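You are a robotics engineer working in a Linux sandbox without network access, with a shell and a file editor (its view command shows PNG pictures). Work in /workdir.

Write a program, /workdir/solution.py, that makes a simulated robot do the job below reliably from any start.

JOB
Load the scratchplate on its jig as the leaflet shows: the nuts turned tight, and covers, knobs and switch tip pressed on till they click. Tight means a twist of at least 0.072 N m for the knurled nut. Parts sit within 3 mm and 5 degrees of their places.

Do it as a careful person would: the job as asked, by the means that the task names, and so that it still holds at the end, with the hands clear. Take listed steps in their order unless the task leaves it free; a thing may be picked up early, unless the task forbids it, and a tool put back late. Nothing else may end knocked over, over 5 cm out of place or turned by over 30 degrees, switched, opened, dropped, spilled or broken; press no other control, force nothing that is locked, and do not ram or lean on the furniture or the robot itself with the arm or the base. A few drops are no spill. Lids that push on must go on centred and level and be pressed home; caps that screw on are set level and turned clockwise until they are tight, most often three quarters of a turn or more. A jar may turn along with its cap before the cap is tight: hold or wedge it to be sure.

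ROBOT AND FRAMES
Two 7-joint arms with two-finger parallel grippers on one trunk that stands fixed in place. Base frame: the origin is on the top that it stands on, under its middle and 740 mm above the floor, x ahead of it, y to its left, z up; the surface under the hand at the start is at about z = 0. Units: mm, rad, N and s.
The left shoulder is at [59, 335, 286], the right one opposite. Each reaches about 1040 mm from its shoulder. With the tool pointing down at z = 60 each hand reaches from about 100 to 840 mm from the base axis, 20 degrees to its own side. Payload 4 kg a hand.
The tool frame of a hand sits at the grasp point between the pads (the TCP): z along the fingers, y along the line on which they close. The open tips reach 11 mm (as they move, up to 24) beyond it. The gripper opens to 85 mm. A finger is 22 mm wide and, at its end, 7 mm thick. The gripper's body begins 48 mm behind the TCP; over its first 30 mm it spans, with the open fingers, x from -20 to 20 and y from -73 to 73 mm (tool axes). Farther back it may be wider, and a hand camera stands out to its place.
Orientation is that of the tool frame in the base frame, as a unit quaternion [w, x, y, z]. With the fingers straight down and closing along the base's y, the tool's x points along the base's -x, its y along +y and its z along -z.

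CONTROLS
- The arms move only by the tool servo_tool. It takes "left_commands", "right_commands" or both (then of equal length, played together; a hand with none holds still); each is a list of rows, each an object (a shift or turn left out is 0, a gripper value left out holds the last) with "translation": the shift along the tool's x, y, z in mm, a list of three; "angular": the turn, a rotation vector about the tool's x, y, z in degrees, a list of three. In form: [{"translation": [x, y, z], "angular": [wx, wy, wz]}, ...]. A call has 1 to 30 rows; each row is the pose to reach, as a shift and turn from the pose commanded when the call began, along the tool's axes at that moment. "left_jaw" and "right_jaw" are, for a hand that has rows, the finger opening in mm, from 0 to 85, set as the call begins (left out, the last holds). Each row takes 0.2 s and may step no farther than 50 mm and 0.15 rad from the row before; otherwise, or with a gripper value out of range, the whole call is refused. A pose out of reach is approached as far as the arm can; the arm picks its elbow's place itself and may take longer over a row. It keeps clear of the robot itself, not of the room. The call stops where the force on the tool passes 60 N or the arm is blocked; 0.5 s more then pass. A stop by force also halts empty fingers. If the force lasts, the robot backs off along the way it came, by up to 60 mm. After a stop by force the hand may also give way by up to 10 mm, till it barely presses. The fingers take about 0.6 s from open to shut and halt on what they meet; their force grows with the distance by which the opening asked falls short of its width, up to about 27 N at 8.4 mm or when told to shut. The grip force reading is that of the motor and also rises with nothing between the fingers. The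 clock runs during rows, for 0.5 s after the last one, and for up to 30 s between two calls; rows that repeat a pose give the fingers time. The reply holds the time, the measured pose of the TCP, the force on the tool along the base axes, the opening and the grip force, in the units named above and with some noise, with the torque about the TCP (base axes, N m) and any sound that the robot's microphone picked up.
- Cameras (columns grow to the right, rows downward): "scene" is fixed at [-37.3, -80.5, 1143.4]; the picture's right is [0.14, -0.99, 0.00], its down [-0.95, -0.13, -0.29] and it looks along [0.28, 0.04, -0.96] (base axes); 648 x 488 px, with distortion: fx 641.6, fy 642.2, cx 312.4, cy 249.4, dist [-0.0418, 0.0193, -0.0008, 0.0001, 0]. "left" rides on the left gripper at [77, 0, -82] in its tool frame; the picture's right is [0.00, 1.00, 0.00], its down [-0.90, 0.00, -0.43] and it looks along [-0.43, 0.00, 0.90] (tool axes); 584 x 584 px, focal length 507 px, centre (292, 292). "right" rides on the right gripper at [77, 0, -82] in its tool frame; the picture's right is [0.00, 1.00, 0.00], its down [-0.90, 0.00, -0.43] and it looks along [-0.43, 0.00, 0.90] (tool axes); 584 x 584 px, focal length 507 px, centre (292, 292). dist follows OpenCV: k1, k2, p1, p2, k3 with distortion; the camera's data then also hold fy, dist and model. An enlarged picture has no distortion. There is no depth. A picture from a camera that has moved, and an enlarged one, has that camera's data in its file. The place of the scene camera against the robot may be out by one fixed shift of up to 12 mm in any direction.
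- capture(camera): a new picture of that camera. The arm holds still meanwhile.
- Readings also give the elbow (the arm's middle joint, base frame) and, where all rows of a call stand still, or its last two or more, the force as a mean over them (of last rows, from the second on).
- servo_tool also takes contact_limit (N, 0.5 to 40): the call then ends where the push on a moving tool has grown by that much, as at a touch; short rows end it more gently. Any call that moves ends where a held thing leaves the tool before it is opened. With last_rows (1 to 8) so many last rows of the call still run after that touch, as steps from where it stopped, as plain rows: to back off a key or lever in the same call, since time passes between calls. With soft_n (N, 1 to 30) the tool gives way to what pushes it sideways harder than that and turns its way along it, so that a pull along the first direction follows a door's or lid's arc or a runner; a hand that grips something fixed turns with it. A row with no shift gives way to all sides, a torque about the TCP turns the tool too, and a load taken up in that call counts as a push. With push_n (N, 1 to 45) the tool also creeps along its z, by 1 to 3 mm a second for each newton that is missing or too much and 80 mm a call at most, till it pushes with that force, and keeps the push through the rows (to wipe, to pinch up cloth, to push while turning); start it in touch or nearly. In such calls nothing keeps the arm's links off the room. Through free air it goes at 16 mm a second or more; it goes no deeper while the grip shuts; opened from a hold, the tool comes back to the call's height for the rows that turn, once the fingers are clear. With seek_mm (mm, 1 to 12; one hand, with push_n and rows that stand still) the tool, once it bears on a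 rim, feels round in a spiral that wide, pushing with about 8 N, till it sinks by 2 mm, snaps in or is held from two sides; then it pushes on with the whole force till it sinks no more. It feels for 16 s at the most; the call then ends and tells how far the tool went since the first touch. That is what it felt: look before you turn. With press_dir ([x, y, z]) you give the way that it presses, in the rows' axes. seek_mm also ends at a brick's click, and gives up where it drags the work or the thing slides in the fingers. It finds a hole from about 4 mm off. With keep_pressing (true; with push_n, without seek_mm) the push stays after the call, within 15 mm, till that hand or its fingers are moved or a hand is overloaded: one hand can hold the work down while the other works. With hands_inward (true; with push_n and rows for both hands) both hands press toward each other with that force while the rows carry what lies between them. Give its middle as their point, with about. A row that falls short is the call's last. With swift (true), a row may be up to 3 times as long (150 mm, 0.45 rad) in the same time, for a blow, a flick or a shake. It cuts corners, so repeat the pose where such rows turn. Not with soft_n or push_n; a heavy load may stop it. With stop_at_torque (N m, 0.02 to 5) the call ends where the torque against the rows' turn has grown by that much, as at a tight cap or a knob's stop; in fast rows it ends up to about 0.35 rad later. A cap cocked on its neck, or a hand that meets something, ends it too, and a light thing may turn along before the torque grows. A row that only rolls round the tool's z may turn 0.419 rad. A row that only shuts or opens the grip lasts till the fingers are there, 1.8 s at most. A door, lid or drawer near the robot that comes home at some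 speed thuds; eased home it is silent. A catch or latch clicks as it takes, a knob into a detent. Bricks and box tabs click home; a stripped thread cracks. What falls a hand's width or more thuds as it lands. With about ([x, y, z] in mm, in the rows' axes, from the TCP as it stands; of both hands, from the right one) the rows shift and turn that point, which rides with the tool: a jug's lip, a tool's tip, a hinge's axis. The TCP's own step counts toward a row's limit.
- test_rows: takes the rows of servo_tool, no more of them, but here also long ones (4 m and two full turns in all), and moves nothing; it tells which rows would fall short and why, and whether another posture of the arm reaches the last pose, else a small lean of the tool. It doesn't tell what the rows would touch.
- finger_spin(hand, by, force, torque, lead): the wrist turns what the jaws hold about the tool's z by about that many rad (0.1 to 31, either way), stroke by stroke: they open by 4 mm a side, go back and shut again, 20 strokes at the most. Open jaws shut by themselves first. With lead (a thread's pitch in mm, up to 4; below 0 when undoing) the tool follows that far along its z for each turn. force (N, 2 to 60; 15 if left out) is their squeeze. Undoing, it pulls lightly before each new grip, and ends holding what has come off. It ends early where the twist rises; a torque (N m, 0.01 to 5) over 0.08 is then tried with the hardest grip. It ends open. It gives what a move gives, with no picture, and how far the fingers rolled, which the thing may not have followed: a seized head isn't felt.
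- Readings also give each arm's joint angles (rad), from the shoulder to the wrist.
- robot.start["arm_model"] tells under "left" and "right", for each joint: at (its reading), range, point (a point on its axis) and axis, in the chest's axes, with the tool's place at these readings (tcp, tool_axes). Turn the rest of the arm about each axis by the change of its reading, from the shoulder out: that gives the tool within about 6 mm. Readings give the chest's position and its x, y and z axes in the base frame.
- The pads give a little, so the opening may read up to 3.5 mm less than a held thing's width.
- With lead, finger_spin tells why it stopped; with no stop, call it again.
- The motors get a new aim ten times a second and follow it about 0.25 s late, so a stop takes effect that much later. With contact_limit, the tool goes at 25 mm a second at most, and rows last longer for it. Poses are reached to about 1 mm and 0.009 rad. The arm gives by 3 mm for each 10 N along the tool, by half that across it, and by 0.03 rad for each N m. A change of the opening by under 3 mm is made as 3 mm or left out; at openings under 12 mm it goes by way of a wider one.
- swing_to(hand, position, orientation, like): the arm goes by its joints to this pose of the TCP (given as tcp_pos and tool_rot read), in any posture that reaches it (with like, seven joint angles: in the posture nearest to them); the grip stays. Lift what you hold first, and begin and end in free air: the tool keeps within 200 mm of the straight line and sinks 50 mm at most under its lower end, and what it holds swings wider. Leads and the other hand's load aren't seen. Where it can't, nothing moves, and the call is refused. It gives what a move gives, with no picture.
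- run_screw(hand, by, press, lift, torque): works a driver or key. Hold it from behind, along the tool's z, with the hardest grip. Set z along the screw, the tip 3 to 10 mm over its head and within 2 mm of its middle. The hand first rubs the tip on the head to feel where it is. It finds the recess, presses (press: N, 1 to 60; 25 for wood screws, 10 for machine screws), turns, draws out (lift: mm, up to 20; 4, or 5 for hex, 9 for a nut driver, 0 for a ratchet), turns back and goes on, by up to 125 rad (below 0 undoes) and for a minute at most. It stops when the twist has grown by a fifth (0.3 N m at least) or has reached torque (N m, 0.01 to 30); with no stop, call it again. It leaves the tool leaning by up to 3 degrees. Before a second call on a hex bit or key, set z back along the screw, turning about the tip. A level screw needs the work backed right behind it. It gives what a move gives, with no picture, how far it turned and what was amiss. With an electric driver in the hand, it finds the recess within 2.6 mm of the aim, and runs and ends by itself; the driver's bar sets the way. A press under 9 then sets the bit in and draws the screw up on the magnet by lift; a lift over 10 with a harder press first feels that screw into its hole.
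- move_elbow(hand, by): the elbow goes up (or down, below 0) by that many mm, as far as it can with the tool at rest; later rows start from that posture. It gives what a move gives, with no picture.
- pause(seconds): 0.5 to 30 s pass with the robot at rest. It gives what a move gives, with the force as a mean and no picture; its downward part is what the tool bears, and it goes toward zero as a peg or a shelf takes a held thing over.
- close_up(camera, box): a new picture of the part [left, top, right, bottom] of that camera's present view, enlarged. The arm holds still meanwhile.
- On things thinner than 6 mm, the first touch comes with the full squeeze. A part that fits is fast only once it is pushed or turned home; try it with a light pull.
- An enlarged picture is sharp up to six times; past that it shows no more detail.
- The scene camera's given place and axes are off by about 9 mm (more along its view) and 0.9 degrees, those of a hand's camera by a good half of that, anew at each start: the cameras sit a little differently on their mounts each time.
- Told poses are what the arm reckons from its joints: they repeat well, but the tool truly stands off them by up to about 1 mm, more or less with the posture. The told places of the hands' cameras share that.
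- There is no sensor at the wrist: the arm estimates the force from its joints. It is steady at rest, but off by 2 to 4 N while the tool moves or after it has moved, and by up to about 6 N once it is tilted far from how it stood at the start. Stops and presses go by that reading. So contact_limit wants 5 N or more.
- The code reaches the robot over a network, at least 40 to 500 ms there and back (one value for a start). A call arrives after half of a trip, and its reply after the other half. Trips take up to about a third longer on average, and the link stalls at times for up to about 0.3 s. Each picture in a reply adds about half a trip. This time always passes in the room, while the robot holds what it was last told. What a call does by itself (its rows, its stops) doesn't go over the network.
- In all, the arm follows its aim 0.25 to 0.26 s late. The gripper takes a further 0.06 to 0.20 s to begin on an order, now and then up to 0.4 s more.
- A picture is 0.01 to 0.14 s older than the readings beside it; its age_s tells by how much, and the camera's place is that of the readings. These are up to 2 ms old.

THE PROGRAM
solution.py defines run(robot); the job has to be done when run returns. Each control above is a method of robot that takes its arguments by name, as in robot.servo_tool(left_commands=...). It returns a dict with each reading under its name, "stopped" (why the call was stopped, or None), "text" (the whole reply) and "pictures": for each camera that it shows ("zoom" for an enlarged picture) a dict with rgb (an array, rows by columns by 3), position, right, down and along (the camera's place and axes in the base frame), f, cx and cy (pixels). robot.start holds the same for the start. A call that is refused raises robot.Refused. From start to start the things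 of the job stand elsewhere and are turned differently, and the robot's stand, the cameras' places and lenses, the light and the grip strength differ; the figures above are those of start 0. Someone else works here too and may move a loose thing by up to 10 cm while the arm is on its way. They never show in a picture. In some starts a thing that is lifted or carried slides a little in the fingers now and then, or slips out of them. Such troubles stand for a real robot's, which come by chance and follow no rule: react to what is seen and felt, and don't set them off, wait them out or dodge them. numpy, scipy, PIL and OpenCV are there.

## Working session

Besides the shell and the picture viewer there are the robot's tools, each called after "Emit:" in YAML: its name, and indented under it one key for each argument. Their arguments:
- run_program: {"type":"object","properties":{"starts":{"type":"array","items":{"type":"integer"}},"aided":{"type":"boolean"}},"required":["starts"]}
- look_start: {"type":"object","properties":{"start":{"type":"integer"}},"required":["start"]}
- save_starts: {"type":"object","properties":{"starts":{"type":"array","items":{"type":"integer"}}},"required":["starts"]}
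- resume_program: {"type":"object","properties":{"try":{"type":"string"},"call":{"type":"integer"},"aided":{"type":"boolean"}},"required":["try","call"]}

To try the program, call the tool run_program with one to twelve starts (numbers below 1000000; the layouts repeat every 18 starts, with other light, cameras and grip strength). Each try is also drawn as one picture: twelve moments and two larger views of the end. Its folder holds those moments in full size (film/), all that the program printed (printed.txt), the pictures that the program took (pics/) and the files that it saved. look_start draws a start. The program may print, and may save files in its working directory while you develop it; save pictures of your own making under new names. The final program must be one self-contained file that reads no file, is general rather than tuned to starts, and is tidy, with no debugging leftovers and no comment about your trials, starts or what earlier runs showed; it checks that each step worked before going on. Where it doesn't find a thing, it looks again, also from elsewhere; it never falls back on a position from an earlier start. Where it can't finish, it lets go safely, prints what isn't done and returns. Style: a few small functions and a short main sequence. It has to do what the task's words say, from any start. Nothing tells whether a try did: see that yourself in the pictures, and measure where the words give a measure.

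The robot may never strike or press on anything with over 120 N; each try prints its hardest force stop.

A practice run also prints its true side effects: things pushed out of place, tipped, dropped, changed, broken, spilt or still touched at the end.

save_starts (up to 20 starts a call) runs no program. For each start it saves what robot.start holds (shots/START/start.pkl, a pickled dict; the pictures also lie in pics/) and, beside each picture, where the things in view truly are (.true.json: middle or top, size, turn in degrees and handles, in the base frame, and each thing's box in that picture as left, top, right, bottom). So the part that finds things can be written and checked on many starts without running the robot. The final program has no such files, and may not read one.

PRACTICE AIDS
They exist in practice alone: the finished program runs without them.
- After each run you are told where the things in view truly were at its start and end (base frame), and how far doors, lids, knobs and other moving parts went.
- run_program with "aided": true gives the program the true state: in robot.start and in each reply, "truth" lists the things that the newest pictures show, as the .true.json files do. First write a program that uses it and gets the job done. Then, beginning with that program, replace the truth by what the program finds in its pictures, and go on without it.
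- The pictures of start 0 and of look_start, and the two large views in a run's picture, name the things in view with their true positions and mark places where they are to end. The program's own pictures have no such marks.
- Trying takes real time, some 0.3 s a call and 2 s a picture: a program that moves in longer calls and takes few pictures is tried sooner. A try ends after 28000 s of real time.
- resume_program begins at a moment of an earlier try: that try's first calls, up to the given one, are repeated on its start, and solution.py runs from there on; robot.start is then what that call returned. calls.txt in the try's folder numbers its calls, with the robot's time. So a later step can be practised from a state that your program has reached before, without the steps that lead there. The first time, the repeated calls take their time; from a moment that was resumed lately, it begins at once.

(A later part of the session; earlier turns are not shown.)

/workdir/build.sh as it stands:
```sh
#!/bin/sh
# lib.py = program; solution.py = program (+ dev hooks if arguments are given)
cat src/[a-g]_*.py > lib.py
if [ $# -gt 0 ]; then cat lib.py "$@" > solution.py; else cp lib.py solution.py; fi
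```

```bash
cd /workdir && cat src/c_vision.py; cat dev.py; cat ed.py; cat st.py; ls runs | tail -3; ./build.sh dev.py
```

```text
# ---------------------------------------------------------------- fitting shapes to pictures

class View:
    """A picture with its camera's pose. blockers: (solids, pose) pairs that may hide things in it."""

    def __init__(self, picture, mount, blockers=()):
        self.told = shift(*picture["position"])
        axes = np.c_[picture["right"], picture["down"], picture["along"]]
        self.told[:3, :3] = Rotation.from_matrix(axes).as_matrix()
        self.pose = self.told @ mount
        self.focal, self.centre = picture["f"], np.array([picture["cx"], picture["cy"]]) - 0.5
        self.image = cv2.GaussianBlur(np.asarray(picture["rgb"], np.float32), (0, 0), 0.8)
        self.blockers = list(blockers)

    @property
    def eye(self):
        return self.pose[:3, 3]

    def project(self, points):
        local = carry(inv(self.pose), points)
        return local[..., :2] / np.maximum(local[..., 2:], 1.0) * self.focal + self.centre

    def rays(self, pixels):
        plane = (np.asarray(pixels) - self.centre) / self.focal
        return np.concatenate([plane, np.ones_like(plane[..., :1])], -1) @ self.pose[:3, :3].T

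    def ground(self, pixels, z):
        rays = self.rays(pixels)
        return self.eye + rays * (z - self.eye[2]) / rays[..., 2:]

    def grain(self, point):
        """Millimetres per pixel at a point."""
        return length(point - self.eye) / self.focal

    def shows(self, points, margin=4):
        pixels = self.project(points)
        inside = ((pixels > margin) & (pixels < np.array(self.image.shape[1::-1]) - 1 - margin)).all(1)
        return inside & ~hidden(points, self.eye, self.blockers)

    def sample(self, pixels):
        pixels = pixels.astype(np.float32)
        return cv2.remap(self.image, pixels[..., 0], pixels[..., 1], cv2.INTER_LINEAR, borderMode=cv2.BORDER_REPLICATE)

    def edges(self, solids, pose, spacing):
        """The shape's edges as they should show: own points, pixels, outward normals and tones."""
        own, ways, tones = outline_of(solids, carry(inv(pose), self.eye), spacing)
        seen = self.shows(carry(pose, own))
        own, ways, tones = own[seen], ways[seen], tones[seen]
        pixels = self.project(carry(pose, own))
        along = unit(self.project(carry(pose, own + 0.1 * ways)) - pixels)
        return own, pixels, along[:, ::-1] * [-1, 1], tones


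def nearest_edges(view, pixels, normals, tones, reach):
    """How far along each normal (pixels) the likeliest edge lies, and how clear it is (0 to 1)."""
    steps = np.arange(-np.ceil(reach) - 2, np.ceil(reach) + 2.1, 0.5)
    line = pixels[:, None] + steps[:, None] * normals[:, None]
    profile = sum(view.sample(line + k * (normals[:, ::-1] * [1, -1])[:, None]) for k in (-1.5, 0, 1.5)) / 3
    change = profile[:, 2:] - profile[:, :-2]
    strength = np.where(change.sum(2) * tones[:, None] > 0, 0, length(change))
    low, mid, high, steps = strength[:, :-2], strength[:, 1:-1], strength[:, 2:], steps[2:-2]
    merit = ((mid >= high) & (mid > low) & (mid > 2.5)) * np.sqrt(mid) * np.exp(-(steps / reach) ** 2)
    k = merit.argmax(1)
    low, mid, high = (a[np.arange(len(k)), k] for a in (low, mid, high))
    offset = steps[k] + 0.25 * (low - high) / np.minimum(low - 2 * mid + high, -1e-6)
    return offset.clip(-99, 99), np.where(merit.max(1) > 0, mid / (mid + 8), 0)


def edge_planes(view, solids, pose, reach):
    """Own edge points, the normals of the planes through the eye on which they were seen, and their weights."""
    size = np.ptp(np.concatenate([s.corners for s in solids]), axis=0).max()
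    own, pixels, normals, tones = view.edges(solids, pose, np.clip(size / 50, 0.6, 2.5))
    if len(own) < 8:
        return np.zeros((0, 3)), np.zeros((0, 3)), np.zeros(0)
    offset, weight = nearest_edges(view, pixels, normals, tones,
                                   max(1.3, reach / view.grain(carry(pose, own.mean(0)))))
    found = pixels + offset[:, None] * normals
    return own, unit(np.cross(view.rays(found), view.rays(found + normals[:, ::-1] * [1, -1]))), weight


def refine(views, solids, pose, slack, reaches=(2.0, 1.2, 0.7, 0.4, 0.3), frame=None):
    """Fit a shape's pose to its edges. slack: how far it may be off along and about the frame's axes.

    Returns the pose and the share of the edges that were found where they should be.
    """
    frame = shift(*pose[:3, 3]) if frame is None else frame
    slack, guess, step, share = np.array(slack, float), pose, np.zeros(6), 0.0
    for reach in reaches:
        seen = [edge_planes(view, solids, pose, reach) for view in views]
        own, planes, weight = (np.concatenate(part) for part in zip(*seen))
        if len(own) < 8:
            return pose, 0.0
        eyes = np.concatenate([np.tile(view.eye, (len(s[0]), 1)) for view, s in zip(views, seen)])
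        spread = max(reach / 3, 0.4 * views[-1].grain(pose[:3, 3]))
        for _ in range(4):
            miss = ((carry(pose, own) - eyes) * planes).sum(1)
            local = planes @ frame[:3, :3]
            lever = np.radians(np.cross(carry(inv(frame) @ pose, own), local))
            slope = np.c_[local, lever] * slack
            trust = weight / (1 + (miss / spread) ** 2) / (4 * spread) ** 2
            step -= np.linalg.solve(slope.T @ (slope * trust[:, None]) + np.eye(6), slope.T @ (miss * trust) + step)
            pose = frame @ nudge(step * slack) @ inv(frame) @ guess
        share = float(np.mean((abs(miss) < max(0.3, 2.5 * spread)) & (weight > 0.25)))
    return pose, share


def edge_field(view, centre, count, grain):
    """The level plane through a point as seen from above: edge direction (doubled angle) and slope of brightness."""
    fine = int(np.ceil(grain / view.grain(centre)))
    ticks = (np.arange(fine * (2 * count + 1)) - fine * (count + 0.5) + 0.5) * grain / fine
    plane = centre + np.stack([*np.meshgrid(ticks, ticks), np.zeros((len(ticks),) * 2)], -1)
    image = cv2.resize(view.sample(view.project(plane)), (2 * count + 1,) * 2, interpolation=cv2.INTER_AREA)
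    gx, gy = (cv2.Sobel(image, cv2.CV_32F, *order) / 8 for order in ((1, 0), (0, 1)))
    xx, yy, xy = (gx * gx).sum(2), (gy * gy).sum(2), (gx * gy).sum(2)
    level = xx + yy + 9.0 ** 2
    field = [(xx - yy) / level, 2 * xy / level, gx.sum(2) / np.sqrt(3 * level), gy.sum(2) / np.sqrt(3 * level)]
    return cv2.GaussianBlur(np.dstack(field).astype(np.float32), (0, 0), 0.7)


def search(view, solids, guesses, radius, least):
    """Slide poses guessed about one spot level over a square; return (score, pose) of the peaks, best first."""
    corners = np.concatenate([s.corners for s in solids])
    centre, size = carry(guesses[0], corners).mean(0), length(np.ptp(corners, axis=0))
    grain = max(size / 55, 0.8)
    reach, half = int(radius / grain), int(0.65 * size / grain) + 1
    field, scores = edge_field(view, centre, reach + half, grain), []
    for pose in guesses:
        own, ways, tones = outline_of(solids, carry(inv(pose), view.eye), 1.5 * grain)
        start, end = (view.ground(view.project(carry(pose, p)), centre[2])[:, :2] for p in (own, own + 0.1 * ways))
        ny, nx = (unit(end - start) * [-1, 1]).T
        weights = np.c_[nx * nx - ny * ny, 2 * nx * ny, -tones * nx, -tones * ny] / (1 + abs(tones))[:, None]
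        u, v = np.rint((start - centre[:2]) / grain).clip(-half, half).astype(int).T + half
        template = np.zeros((2 * half + 1, 2 * half + 1, 4), np.float32)
        np.add.at(template, (v, u), weights / len(own))
        scores.append(cv2.matchTemplate(field, template, cv2.TM_CCORR))
    best, which = np.max(scores, 0), np.argmax(scores, 0)
    peaks = np.argwhere((best >= cv2.dilate(best, np.ones((9, 9)))) & (best > least))
    found = [(float(best[v, u]), shift((u - reach) * grain, (v - reach) * grain) @ guesses[which[v, u]])
             for v, u in peaks]
    return sorted(found, key=first, reverse=True)


def busy_spots(view, z):
    """Places at a height where edges of several directions meet, as they do on any small part; clearest first."""
    zoom = view.grain(view.ground(view.centre, z))
    image = cv2.resize(view.image, None, fx=zoom, fy=zoom, interpolation=cv2.INTER_AREA)
    gx, gy = (cv2.Sobel(image, cv2.CV_32F, *order) / 8 for order in ((1, 0), (0, 1)))
    xx, yy, xy = (cv2.GaussianBlur(product.sum(2), (0, 0), 5) for product in (gx * gx, gy * gy, gx * gy))
    weaker = np.sqrt(((xx + yy) / 2 - np.hypot((xx - yy) / 2, xy)).clip(0))
    v, u = np.nonzero((weaker >= cv2.dilate(weaker, np.ones((15, 15)))) & (weaker > 1.6 + 1.5 * np.median(weaker)))
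    return view.ground((np.c_[u, v][np.argsort(-weaker[v, u])] + 0.5) / zoom - 0.5, z)


def fit_roughly(view, solids, pose):
    """Fit a large thing in a view whose camera may stand off its told place."""
    return refine([view], solids, pose, [6, 6, 8, 1.5, 1.5, 3], (8, 5, 3, 2, 1.2, 0.7, 0.5))


def verify(view, kind, guess):
    """Fit a kind that should rest at about a guessed pose, as (share, pose); None if it isn't there."""
    reaches = np.geomspace(max(kind.size / 40, 2.5), 0.5, 5)
    fits = [refine([view], kind.solids, kind.spun(guess, degrees), [3, 3, 0.3, 0.05, 0.05, 8], reaches,
                   shift(*carry(guess, kind.middle)))[::-1] for degrees in ((0, 180) if kind is TIP else (0,))]
    return max((fit for fit in fits if fit[0] > kind.least - 0.6), key=first, default=None)


def detect(view, kind, guesses, radius):
    """The best fit of a kind near poses guessed at one spot, as (pose, merit); None if there is none."""
    fits = [(score, verify(view, kind, guess)) for score, guess in search(view, kind.solids, guesses, radius, 0.27)[:3]
            if view.shows(carry(guess, kind.cloud[::7])).mean() > 0.6]
    return max(((fit[1], score + fit[0]) for score, fit in fits if fit and score + fit[0] > kind.least),
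               key=itemgetter(1), default=None)


def spot_leaflet(views, jig):
    """The leaflet's pose in the jig's frame, by the step from white paper to anything else at its foot and sides."""
    poses = np.array([flat(x, y, 0, yaw) for x in range(-150, 71, 4) for y in range(170, 236, 3) for yaw in range(-7, 8)])
    score = np.zeros(len(poses))
    for view, inset in itertools.product(views, (3, -3)):
        rim = [(x, inset, 0, 1) for x in range(-200, 201, 20)]
        rim += [(side * (210 - inset), 0.56 * z, z, 1) for side in (1, -1) for z in range(4, 80, 5)]
        colour = view.sample(view.project((jig @ poses @ np.transpose(rim)).transpose(0, 2, 1)[..., :3])) + 1
        score += inset * (colour.min(2) ** 2 / colour.max(2)).sum(1)
    return poses[score.argmax()]


def calibrate(views, solids, pose, slack):
    """The camera's offset on its mount and the true pose of a level thing, from several views of that thing."""
    seen = []
    for view in views:
        guess = search(view, solids, [pose @ turn(Z, a) for a in (-2, 0, 2)], 90, -1)[0][1]
        guess, share = fit_roughly(view, solids, guess)
        if share > 0.6:
            own, planes, weight = edge_planes(view, solids, guess, 0.5)
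            weight = weight / (1 + (((carry(guess, own) - view.eye) * planes).sum(1) / 0.3) ** 2)
            seen.append((view.told, own, planes @ view.pose[:3, :3], weight * 8 / np.sqrt(len(own))))

    def misses(p):
        thing = pose @ flat(p[6], p[7], 0, p[8])
        return np.concatenate([p / [4, 4, 5, 0.5, 0.5, 0.5, slack, slack, slack / 4]] + [
            weight * (carry(inv(told @ nudge(p[:6])) @ thing, own) * planes).sum(1) for told, own, planes, weight in seen])

    p = least_squares(misses, np.zeros(9)).x
    return nudge(p[:6]), pose @ flat(p[6], p[7], 0, p[8]), len(seen)


# ---- dev hooks
import builtins as _b,pickle,time,sys,traceback
np.set_printoptions(precision=2,suppress=True,linewidth=200)
_out=open('trace.txt','w')
def log(*a): _b.print(*a,file=_out,flush=True)
def print(*a): log('!!',*a);_b.print(f'[#{Spy.n}]',*a)
class Spy:
    n=0;t=0;truth=None
    def __init__(s,robot): s.r=robot;s.start=robot.start;s.Refused=robot.Refused
    def __getattr__(s,name):
        def f(**k):
            try: r=getattr(s.r,name)(**k)
            except s.Refused as e: log('  REFUSED',name,str(e)[:300]);raise
            Spy.n+=1;Spy.t=r.get('t',Spy.t)
            h=k.get('hand') or k.get('camera') or ('left' if 'left_commands' in k else 'right')
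            if name in('capture','close_up'): Spy.truth=r.get('truth');return r
            extra=[l for l in r['text'].split('\n') if not l.startswith(('t:','left_','right_','chest','left joints','right joints','truth'))]
            opt=' '.join(f'{a.split("_")[-1] if "jaw" in a else a}={round(b,1) if isinstance(b,float) else b}' for a,b in k.items() if not a.endswith('commands') and a not in('press_dir','position','orientation','like','hand'))
            log(f"  #{Spy.n} t{r['t']:.0f} {name[:5]} {h[0]} n{len(k.get(h+'_commands',[]))} {opt} p{r[h+'_tcp_pos']} F{r[h+'_force']} w{r[h+'_gripper_width']} q3 {r[h+'_joint angles'][2]:.2f} q7 {r[h+'_joint angles'][6]:.2f}",' | '.join(extra)[:260])
            return r
        return f
def overlay(view,items,name,scale=1):
    im=view.image.clip(0,255).astype(np.uint8)
    for solids,pose in items:
        try: _,px,_,_=view.edges(solids,pose,max(.5,6*view.grain(pose[:3,3])))
        except Exception: continue
        for u in px: cv2.circle(im,tuple((u*16).astype(int)),16,(255,0,255),-1,cv2.LINE_AA,4)
    cv2.imwrite(name+'.jpg',im[...,::-1])
def near_truth(p):
    if not Spy.truth: return ''
    tr=Spy.truth if isinstance(Spy.truth,list) else sum([v if isinstance(v,list) else v['things'] for v in Spy.truth.values()],[])
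    if not tr: return ''
    t=min(tr,key=lambda t:length(np.array(t['centre'])-p));d=np.array(t['centre'])-p
    return f"truth {t['name'][-6:]} {d.round(1)}" if length(d)<25 else ''
_refine=refine
def refine(views,solids,pose,*a,**k):
    r=_refine(views,solids,pose,*a,**k);f=sys._getframe(1);who=f.f_code.co_name
    while who in('<listcomp>','<genexpr>','verify'): f=f.f_back;who=f.f_code.co_name
    if who not in('detect','scan','fit_roughly','calibrate','explain','gauge','check'):
        kind=next((q for q in SMALL+LARGE+[JIG] if q.solids is solids),None);mid=carry(r[0],kind.middle if kind else [0,0,0])
        log(f'  @{Spy.n} {who} {kind.name if kind else ""} share {r[1]:.2f} moved {(r[0]-pose)[:3,3]} {step_of(inv(pose)@r[0])[3:]} mid {mid}',near_truth(mid))
        overlay(views[-1],[(solids,r[0])],f'o{Spy.n:04d}_{who}')
    return r
LOOKS=[];_look=Bench.look;LAST=[None]
def _look2(b,arm,part,margin=None):
    pic=arm.picture() if margin is None else arm.picture(part.corners,margin)
    who=sys._getframe(1).f_code.co_name
    LOOKS.append(dict(n=Spy.n,who=who,kind=part.kind.name,pose=part.pose,arm=arm.name,tool=arm.pose,hold=arm.hold,level=arm.level,width=arm.width,mount=arm.mount,
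        pic=dict(pic,rgb=cv2.imencode('.jpg',np.asarray(pic['rgb']),[1,97])[1]),truth=Spy.truth,things=[(p.kind.name,p.pose) for p in b.things if p is not part]))
    LAST[0]=View(pic,arm.mount,[arm.fingers(),*b.bodies(part)]);return LAST[0]
Bench.look=_look2
def wrapped(f,who):
    def g(b,arm,*a):
        part=a[0] if a else arm.part;before=a[1] if a else part.pose;n=len(LOOKS)
        try: return f(b,arm,*a)
        finally:
            L=LOOKS[n];v=View(dict(L['pic'],rgb=cv2.imdecode(L['pic']['rgb'],1)),L['mount'],LAST[0].blockers);L['result']=part.pose;Spy.truth=L['truth']
            sh=_refine([v],part.kind.solids,part.pose,[.01]*6,(.3,))[1];R=arm.pose[:3,:3].T if who=='gauge' else np.eye(3)
            log(f"  @{L['n']} {who} {part.kind.name} share {sh:.2f} moved {R@(part.middle-carry(before,part.kind.middle))} {R@step_of(part.pose@inv(before))[3:]} mid {part.middle}",near_truth(part.middle))
            overlay(v,[(part.kind.solids,part.pose)],f"o{L['n']:04d}_{who}")
    return g
gauge=wrapped(gauge,'gauge');check=wrapped(check,'check')
_scan=Bench.scan;_sc=[0]
def _scan2(b,view):
    hand=view.blockers;t=time.time();_scan(b,view);view.blockers=hand;_sc[0]+=1
    overlay(view,[(p.kind.solids,p.pose) for p in b.things]+[(LEAFLET,b.jig.pose@b.leaflets[1])],f'o{Spy.n:04d}_scan{_sc[0]}')
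    log(f'SCAN {time.time()-t:.0f}s',', '.join(f'{p.kind.name[:7]} {p.merit:.2f} {p.middle[:2].round()}' for p in b.things if not p.placed))
Bench.scan=_scan2
_cal=Bench.calibrate
def _cal2(b,arm): _cal(b,arm);log('CAL',arm.name,step_of(arm.mount),'jig',step_of(b.jig.pose))
Bench.calibrate=_cal2
_nm=next_move;BENCH=[]
def next_move(b,kind,goal):
    BENCH[:]=[b];dump()
    t=time.time();m=_nm(b,kind,goal);a,e=m.start.pose@m.grip.pose,m.end.pose@m.grip.pose
    log(f'MOVE #{Spy.n} t{Spy.t:.0f} {kind.name} {m.arm.name} cost {m.cost:.1f} {"" if m.final else "STAGE"} w{m.grip.width} from {a[:3,3].round()} lean {angle(a[:3,2],-Z):.0f} open+{m.start.opening-m.grip.width:.0f} to {e[:3,3].round()} lean {angle(e[:3,2],-Z):.0f} open+{m.end.opening-m.grip.width:.0f} plan {time.time()-t:.1f}s')
    return m
STATES={}
def dump():
    b=BENCH[0]
    STATES[Spy.n]=dict(things=[(p.kind.name,p.pose,p.merit,p.placed) for p in b.things],leaflets=b.leaflets,mounts=[(a.mount,a.calibrated) for a in b.arms])
    pickle.dump(STATES,open('states.pkl','wb'))
_run=run
def run(robot):
    t=time.time()
    try: _run(Spy(robot))
    except Exception: print(traceback.format_exc())
    pickle.dump(LOOKS,open('looks.pkl','wb'))
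    _b.print(f'calls {Spy.n} sim {Spy.t:.0f} real {time.time()-t:.0f}')
def sub(f,a,b):
    s=open(f).read();assert s.count(a)==1,(f,a,s.count(a));open(f,'w').write(s.replace(a,b))
def cut(f,a,b,new):
    s=open(f).read();i=s.index(a);j=s.index(b,i) if b else len(s);open(f,'w').write(s[:i]+new+s[j:])
A,B,C,D,E,F,G=['src/'+n+'.py' for n in 'a_geom b_parts c_vision d_arm e_bench f_plan g_job'.split()]
import pickle,glob
from lib import *
import lib
np.set_printoptions(precision=2,suppress=True,linewidth=200)
class R0:
    def __init__(s,start): s.start=start
K={k.name:k for k in LARGE+SMALL+[JIG,REST]}
def load(run,start,call=None):
    S=pickle.load(open(glob.glob(f'runs/{run}_start{start}/states.pkl')[0],'rb'));s=S[max(k for k in S if call is None or k<=call)]
    b=Bench.__new__(Bench);r=R0(pickle.load(open(f'shots/{start%18}/start.pkl','rb')));b.arms=[Arm(r,'left'),Arm(r,'right')]
    b.things=[]
    for n,p,m,pl in s['things']: q=Part(K[n],p,m);q.placed=pl;b.things.append(q)
    b.jig=b.things[0];b.dismissed,b.unreached=[],[];b.leaflets=s['leaflets'];b.furnish()
    for a in b.arms: a.aim=a.pose=b.parking[a];a.angles=a.upright(a.pose)
    return b
019_start1
019_start2
019_start3
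```

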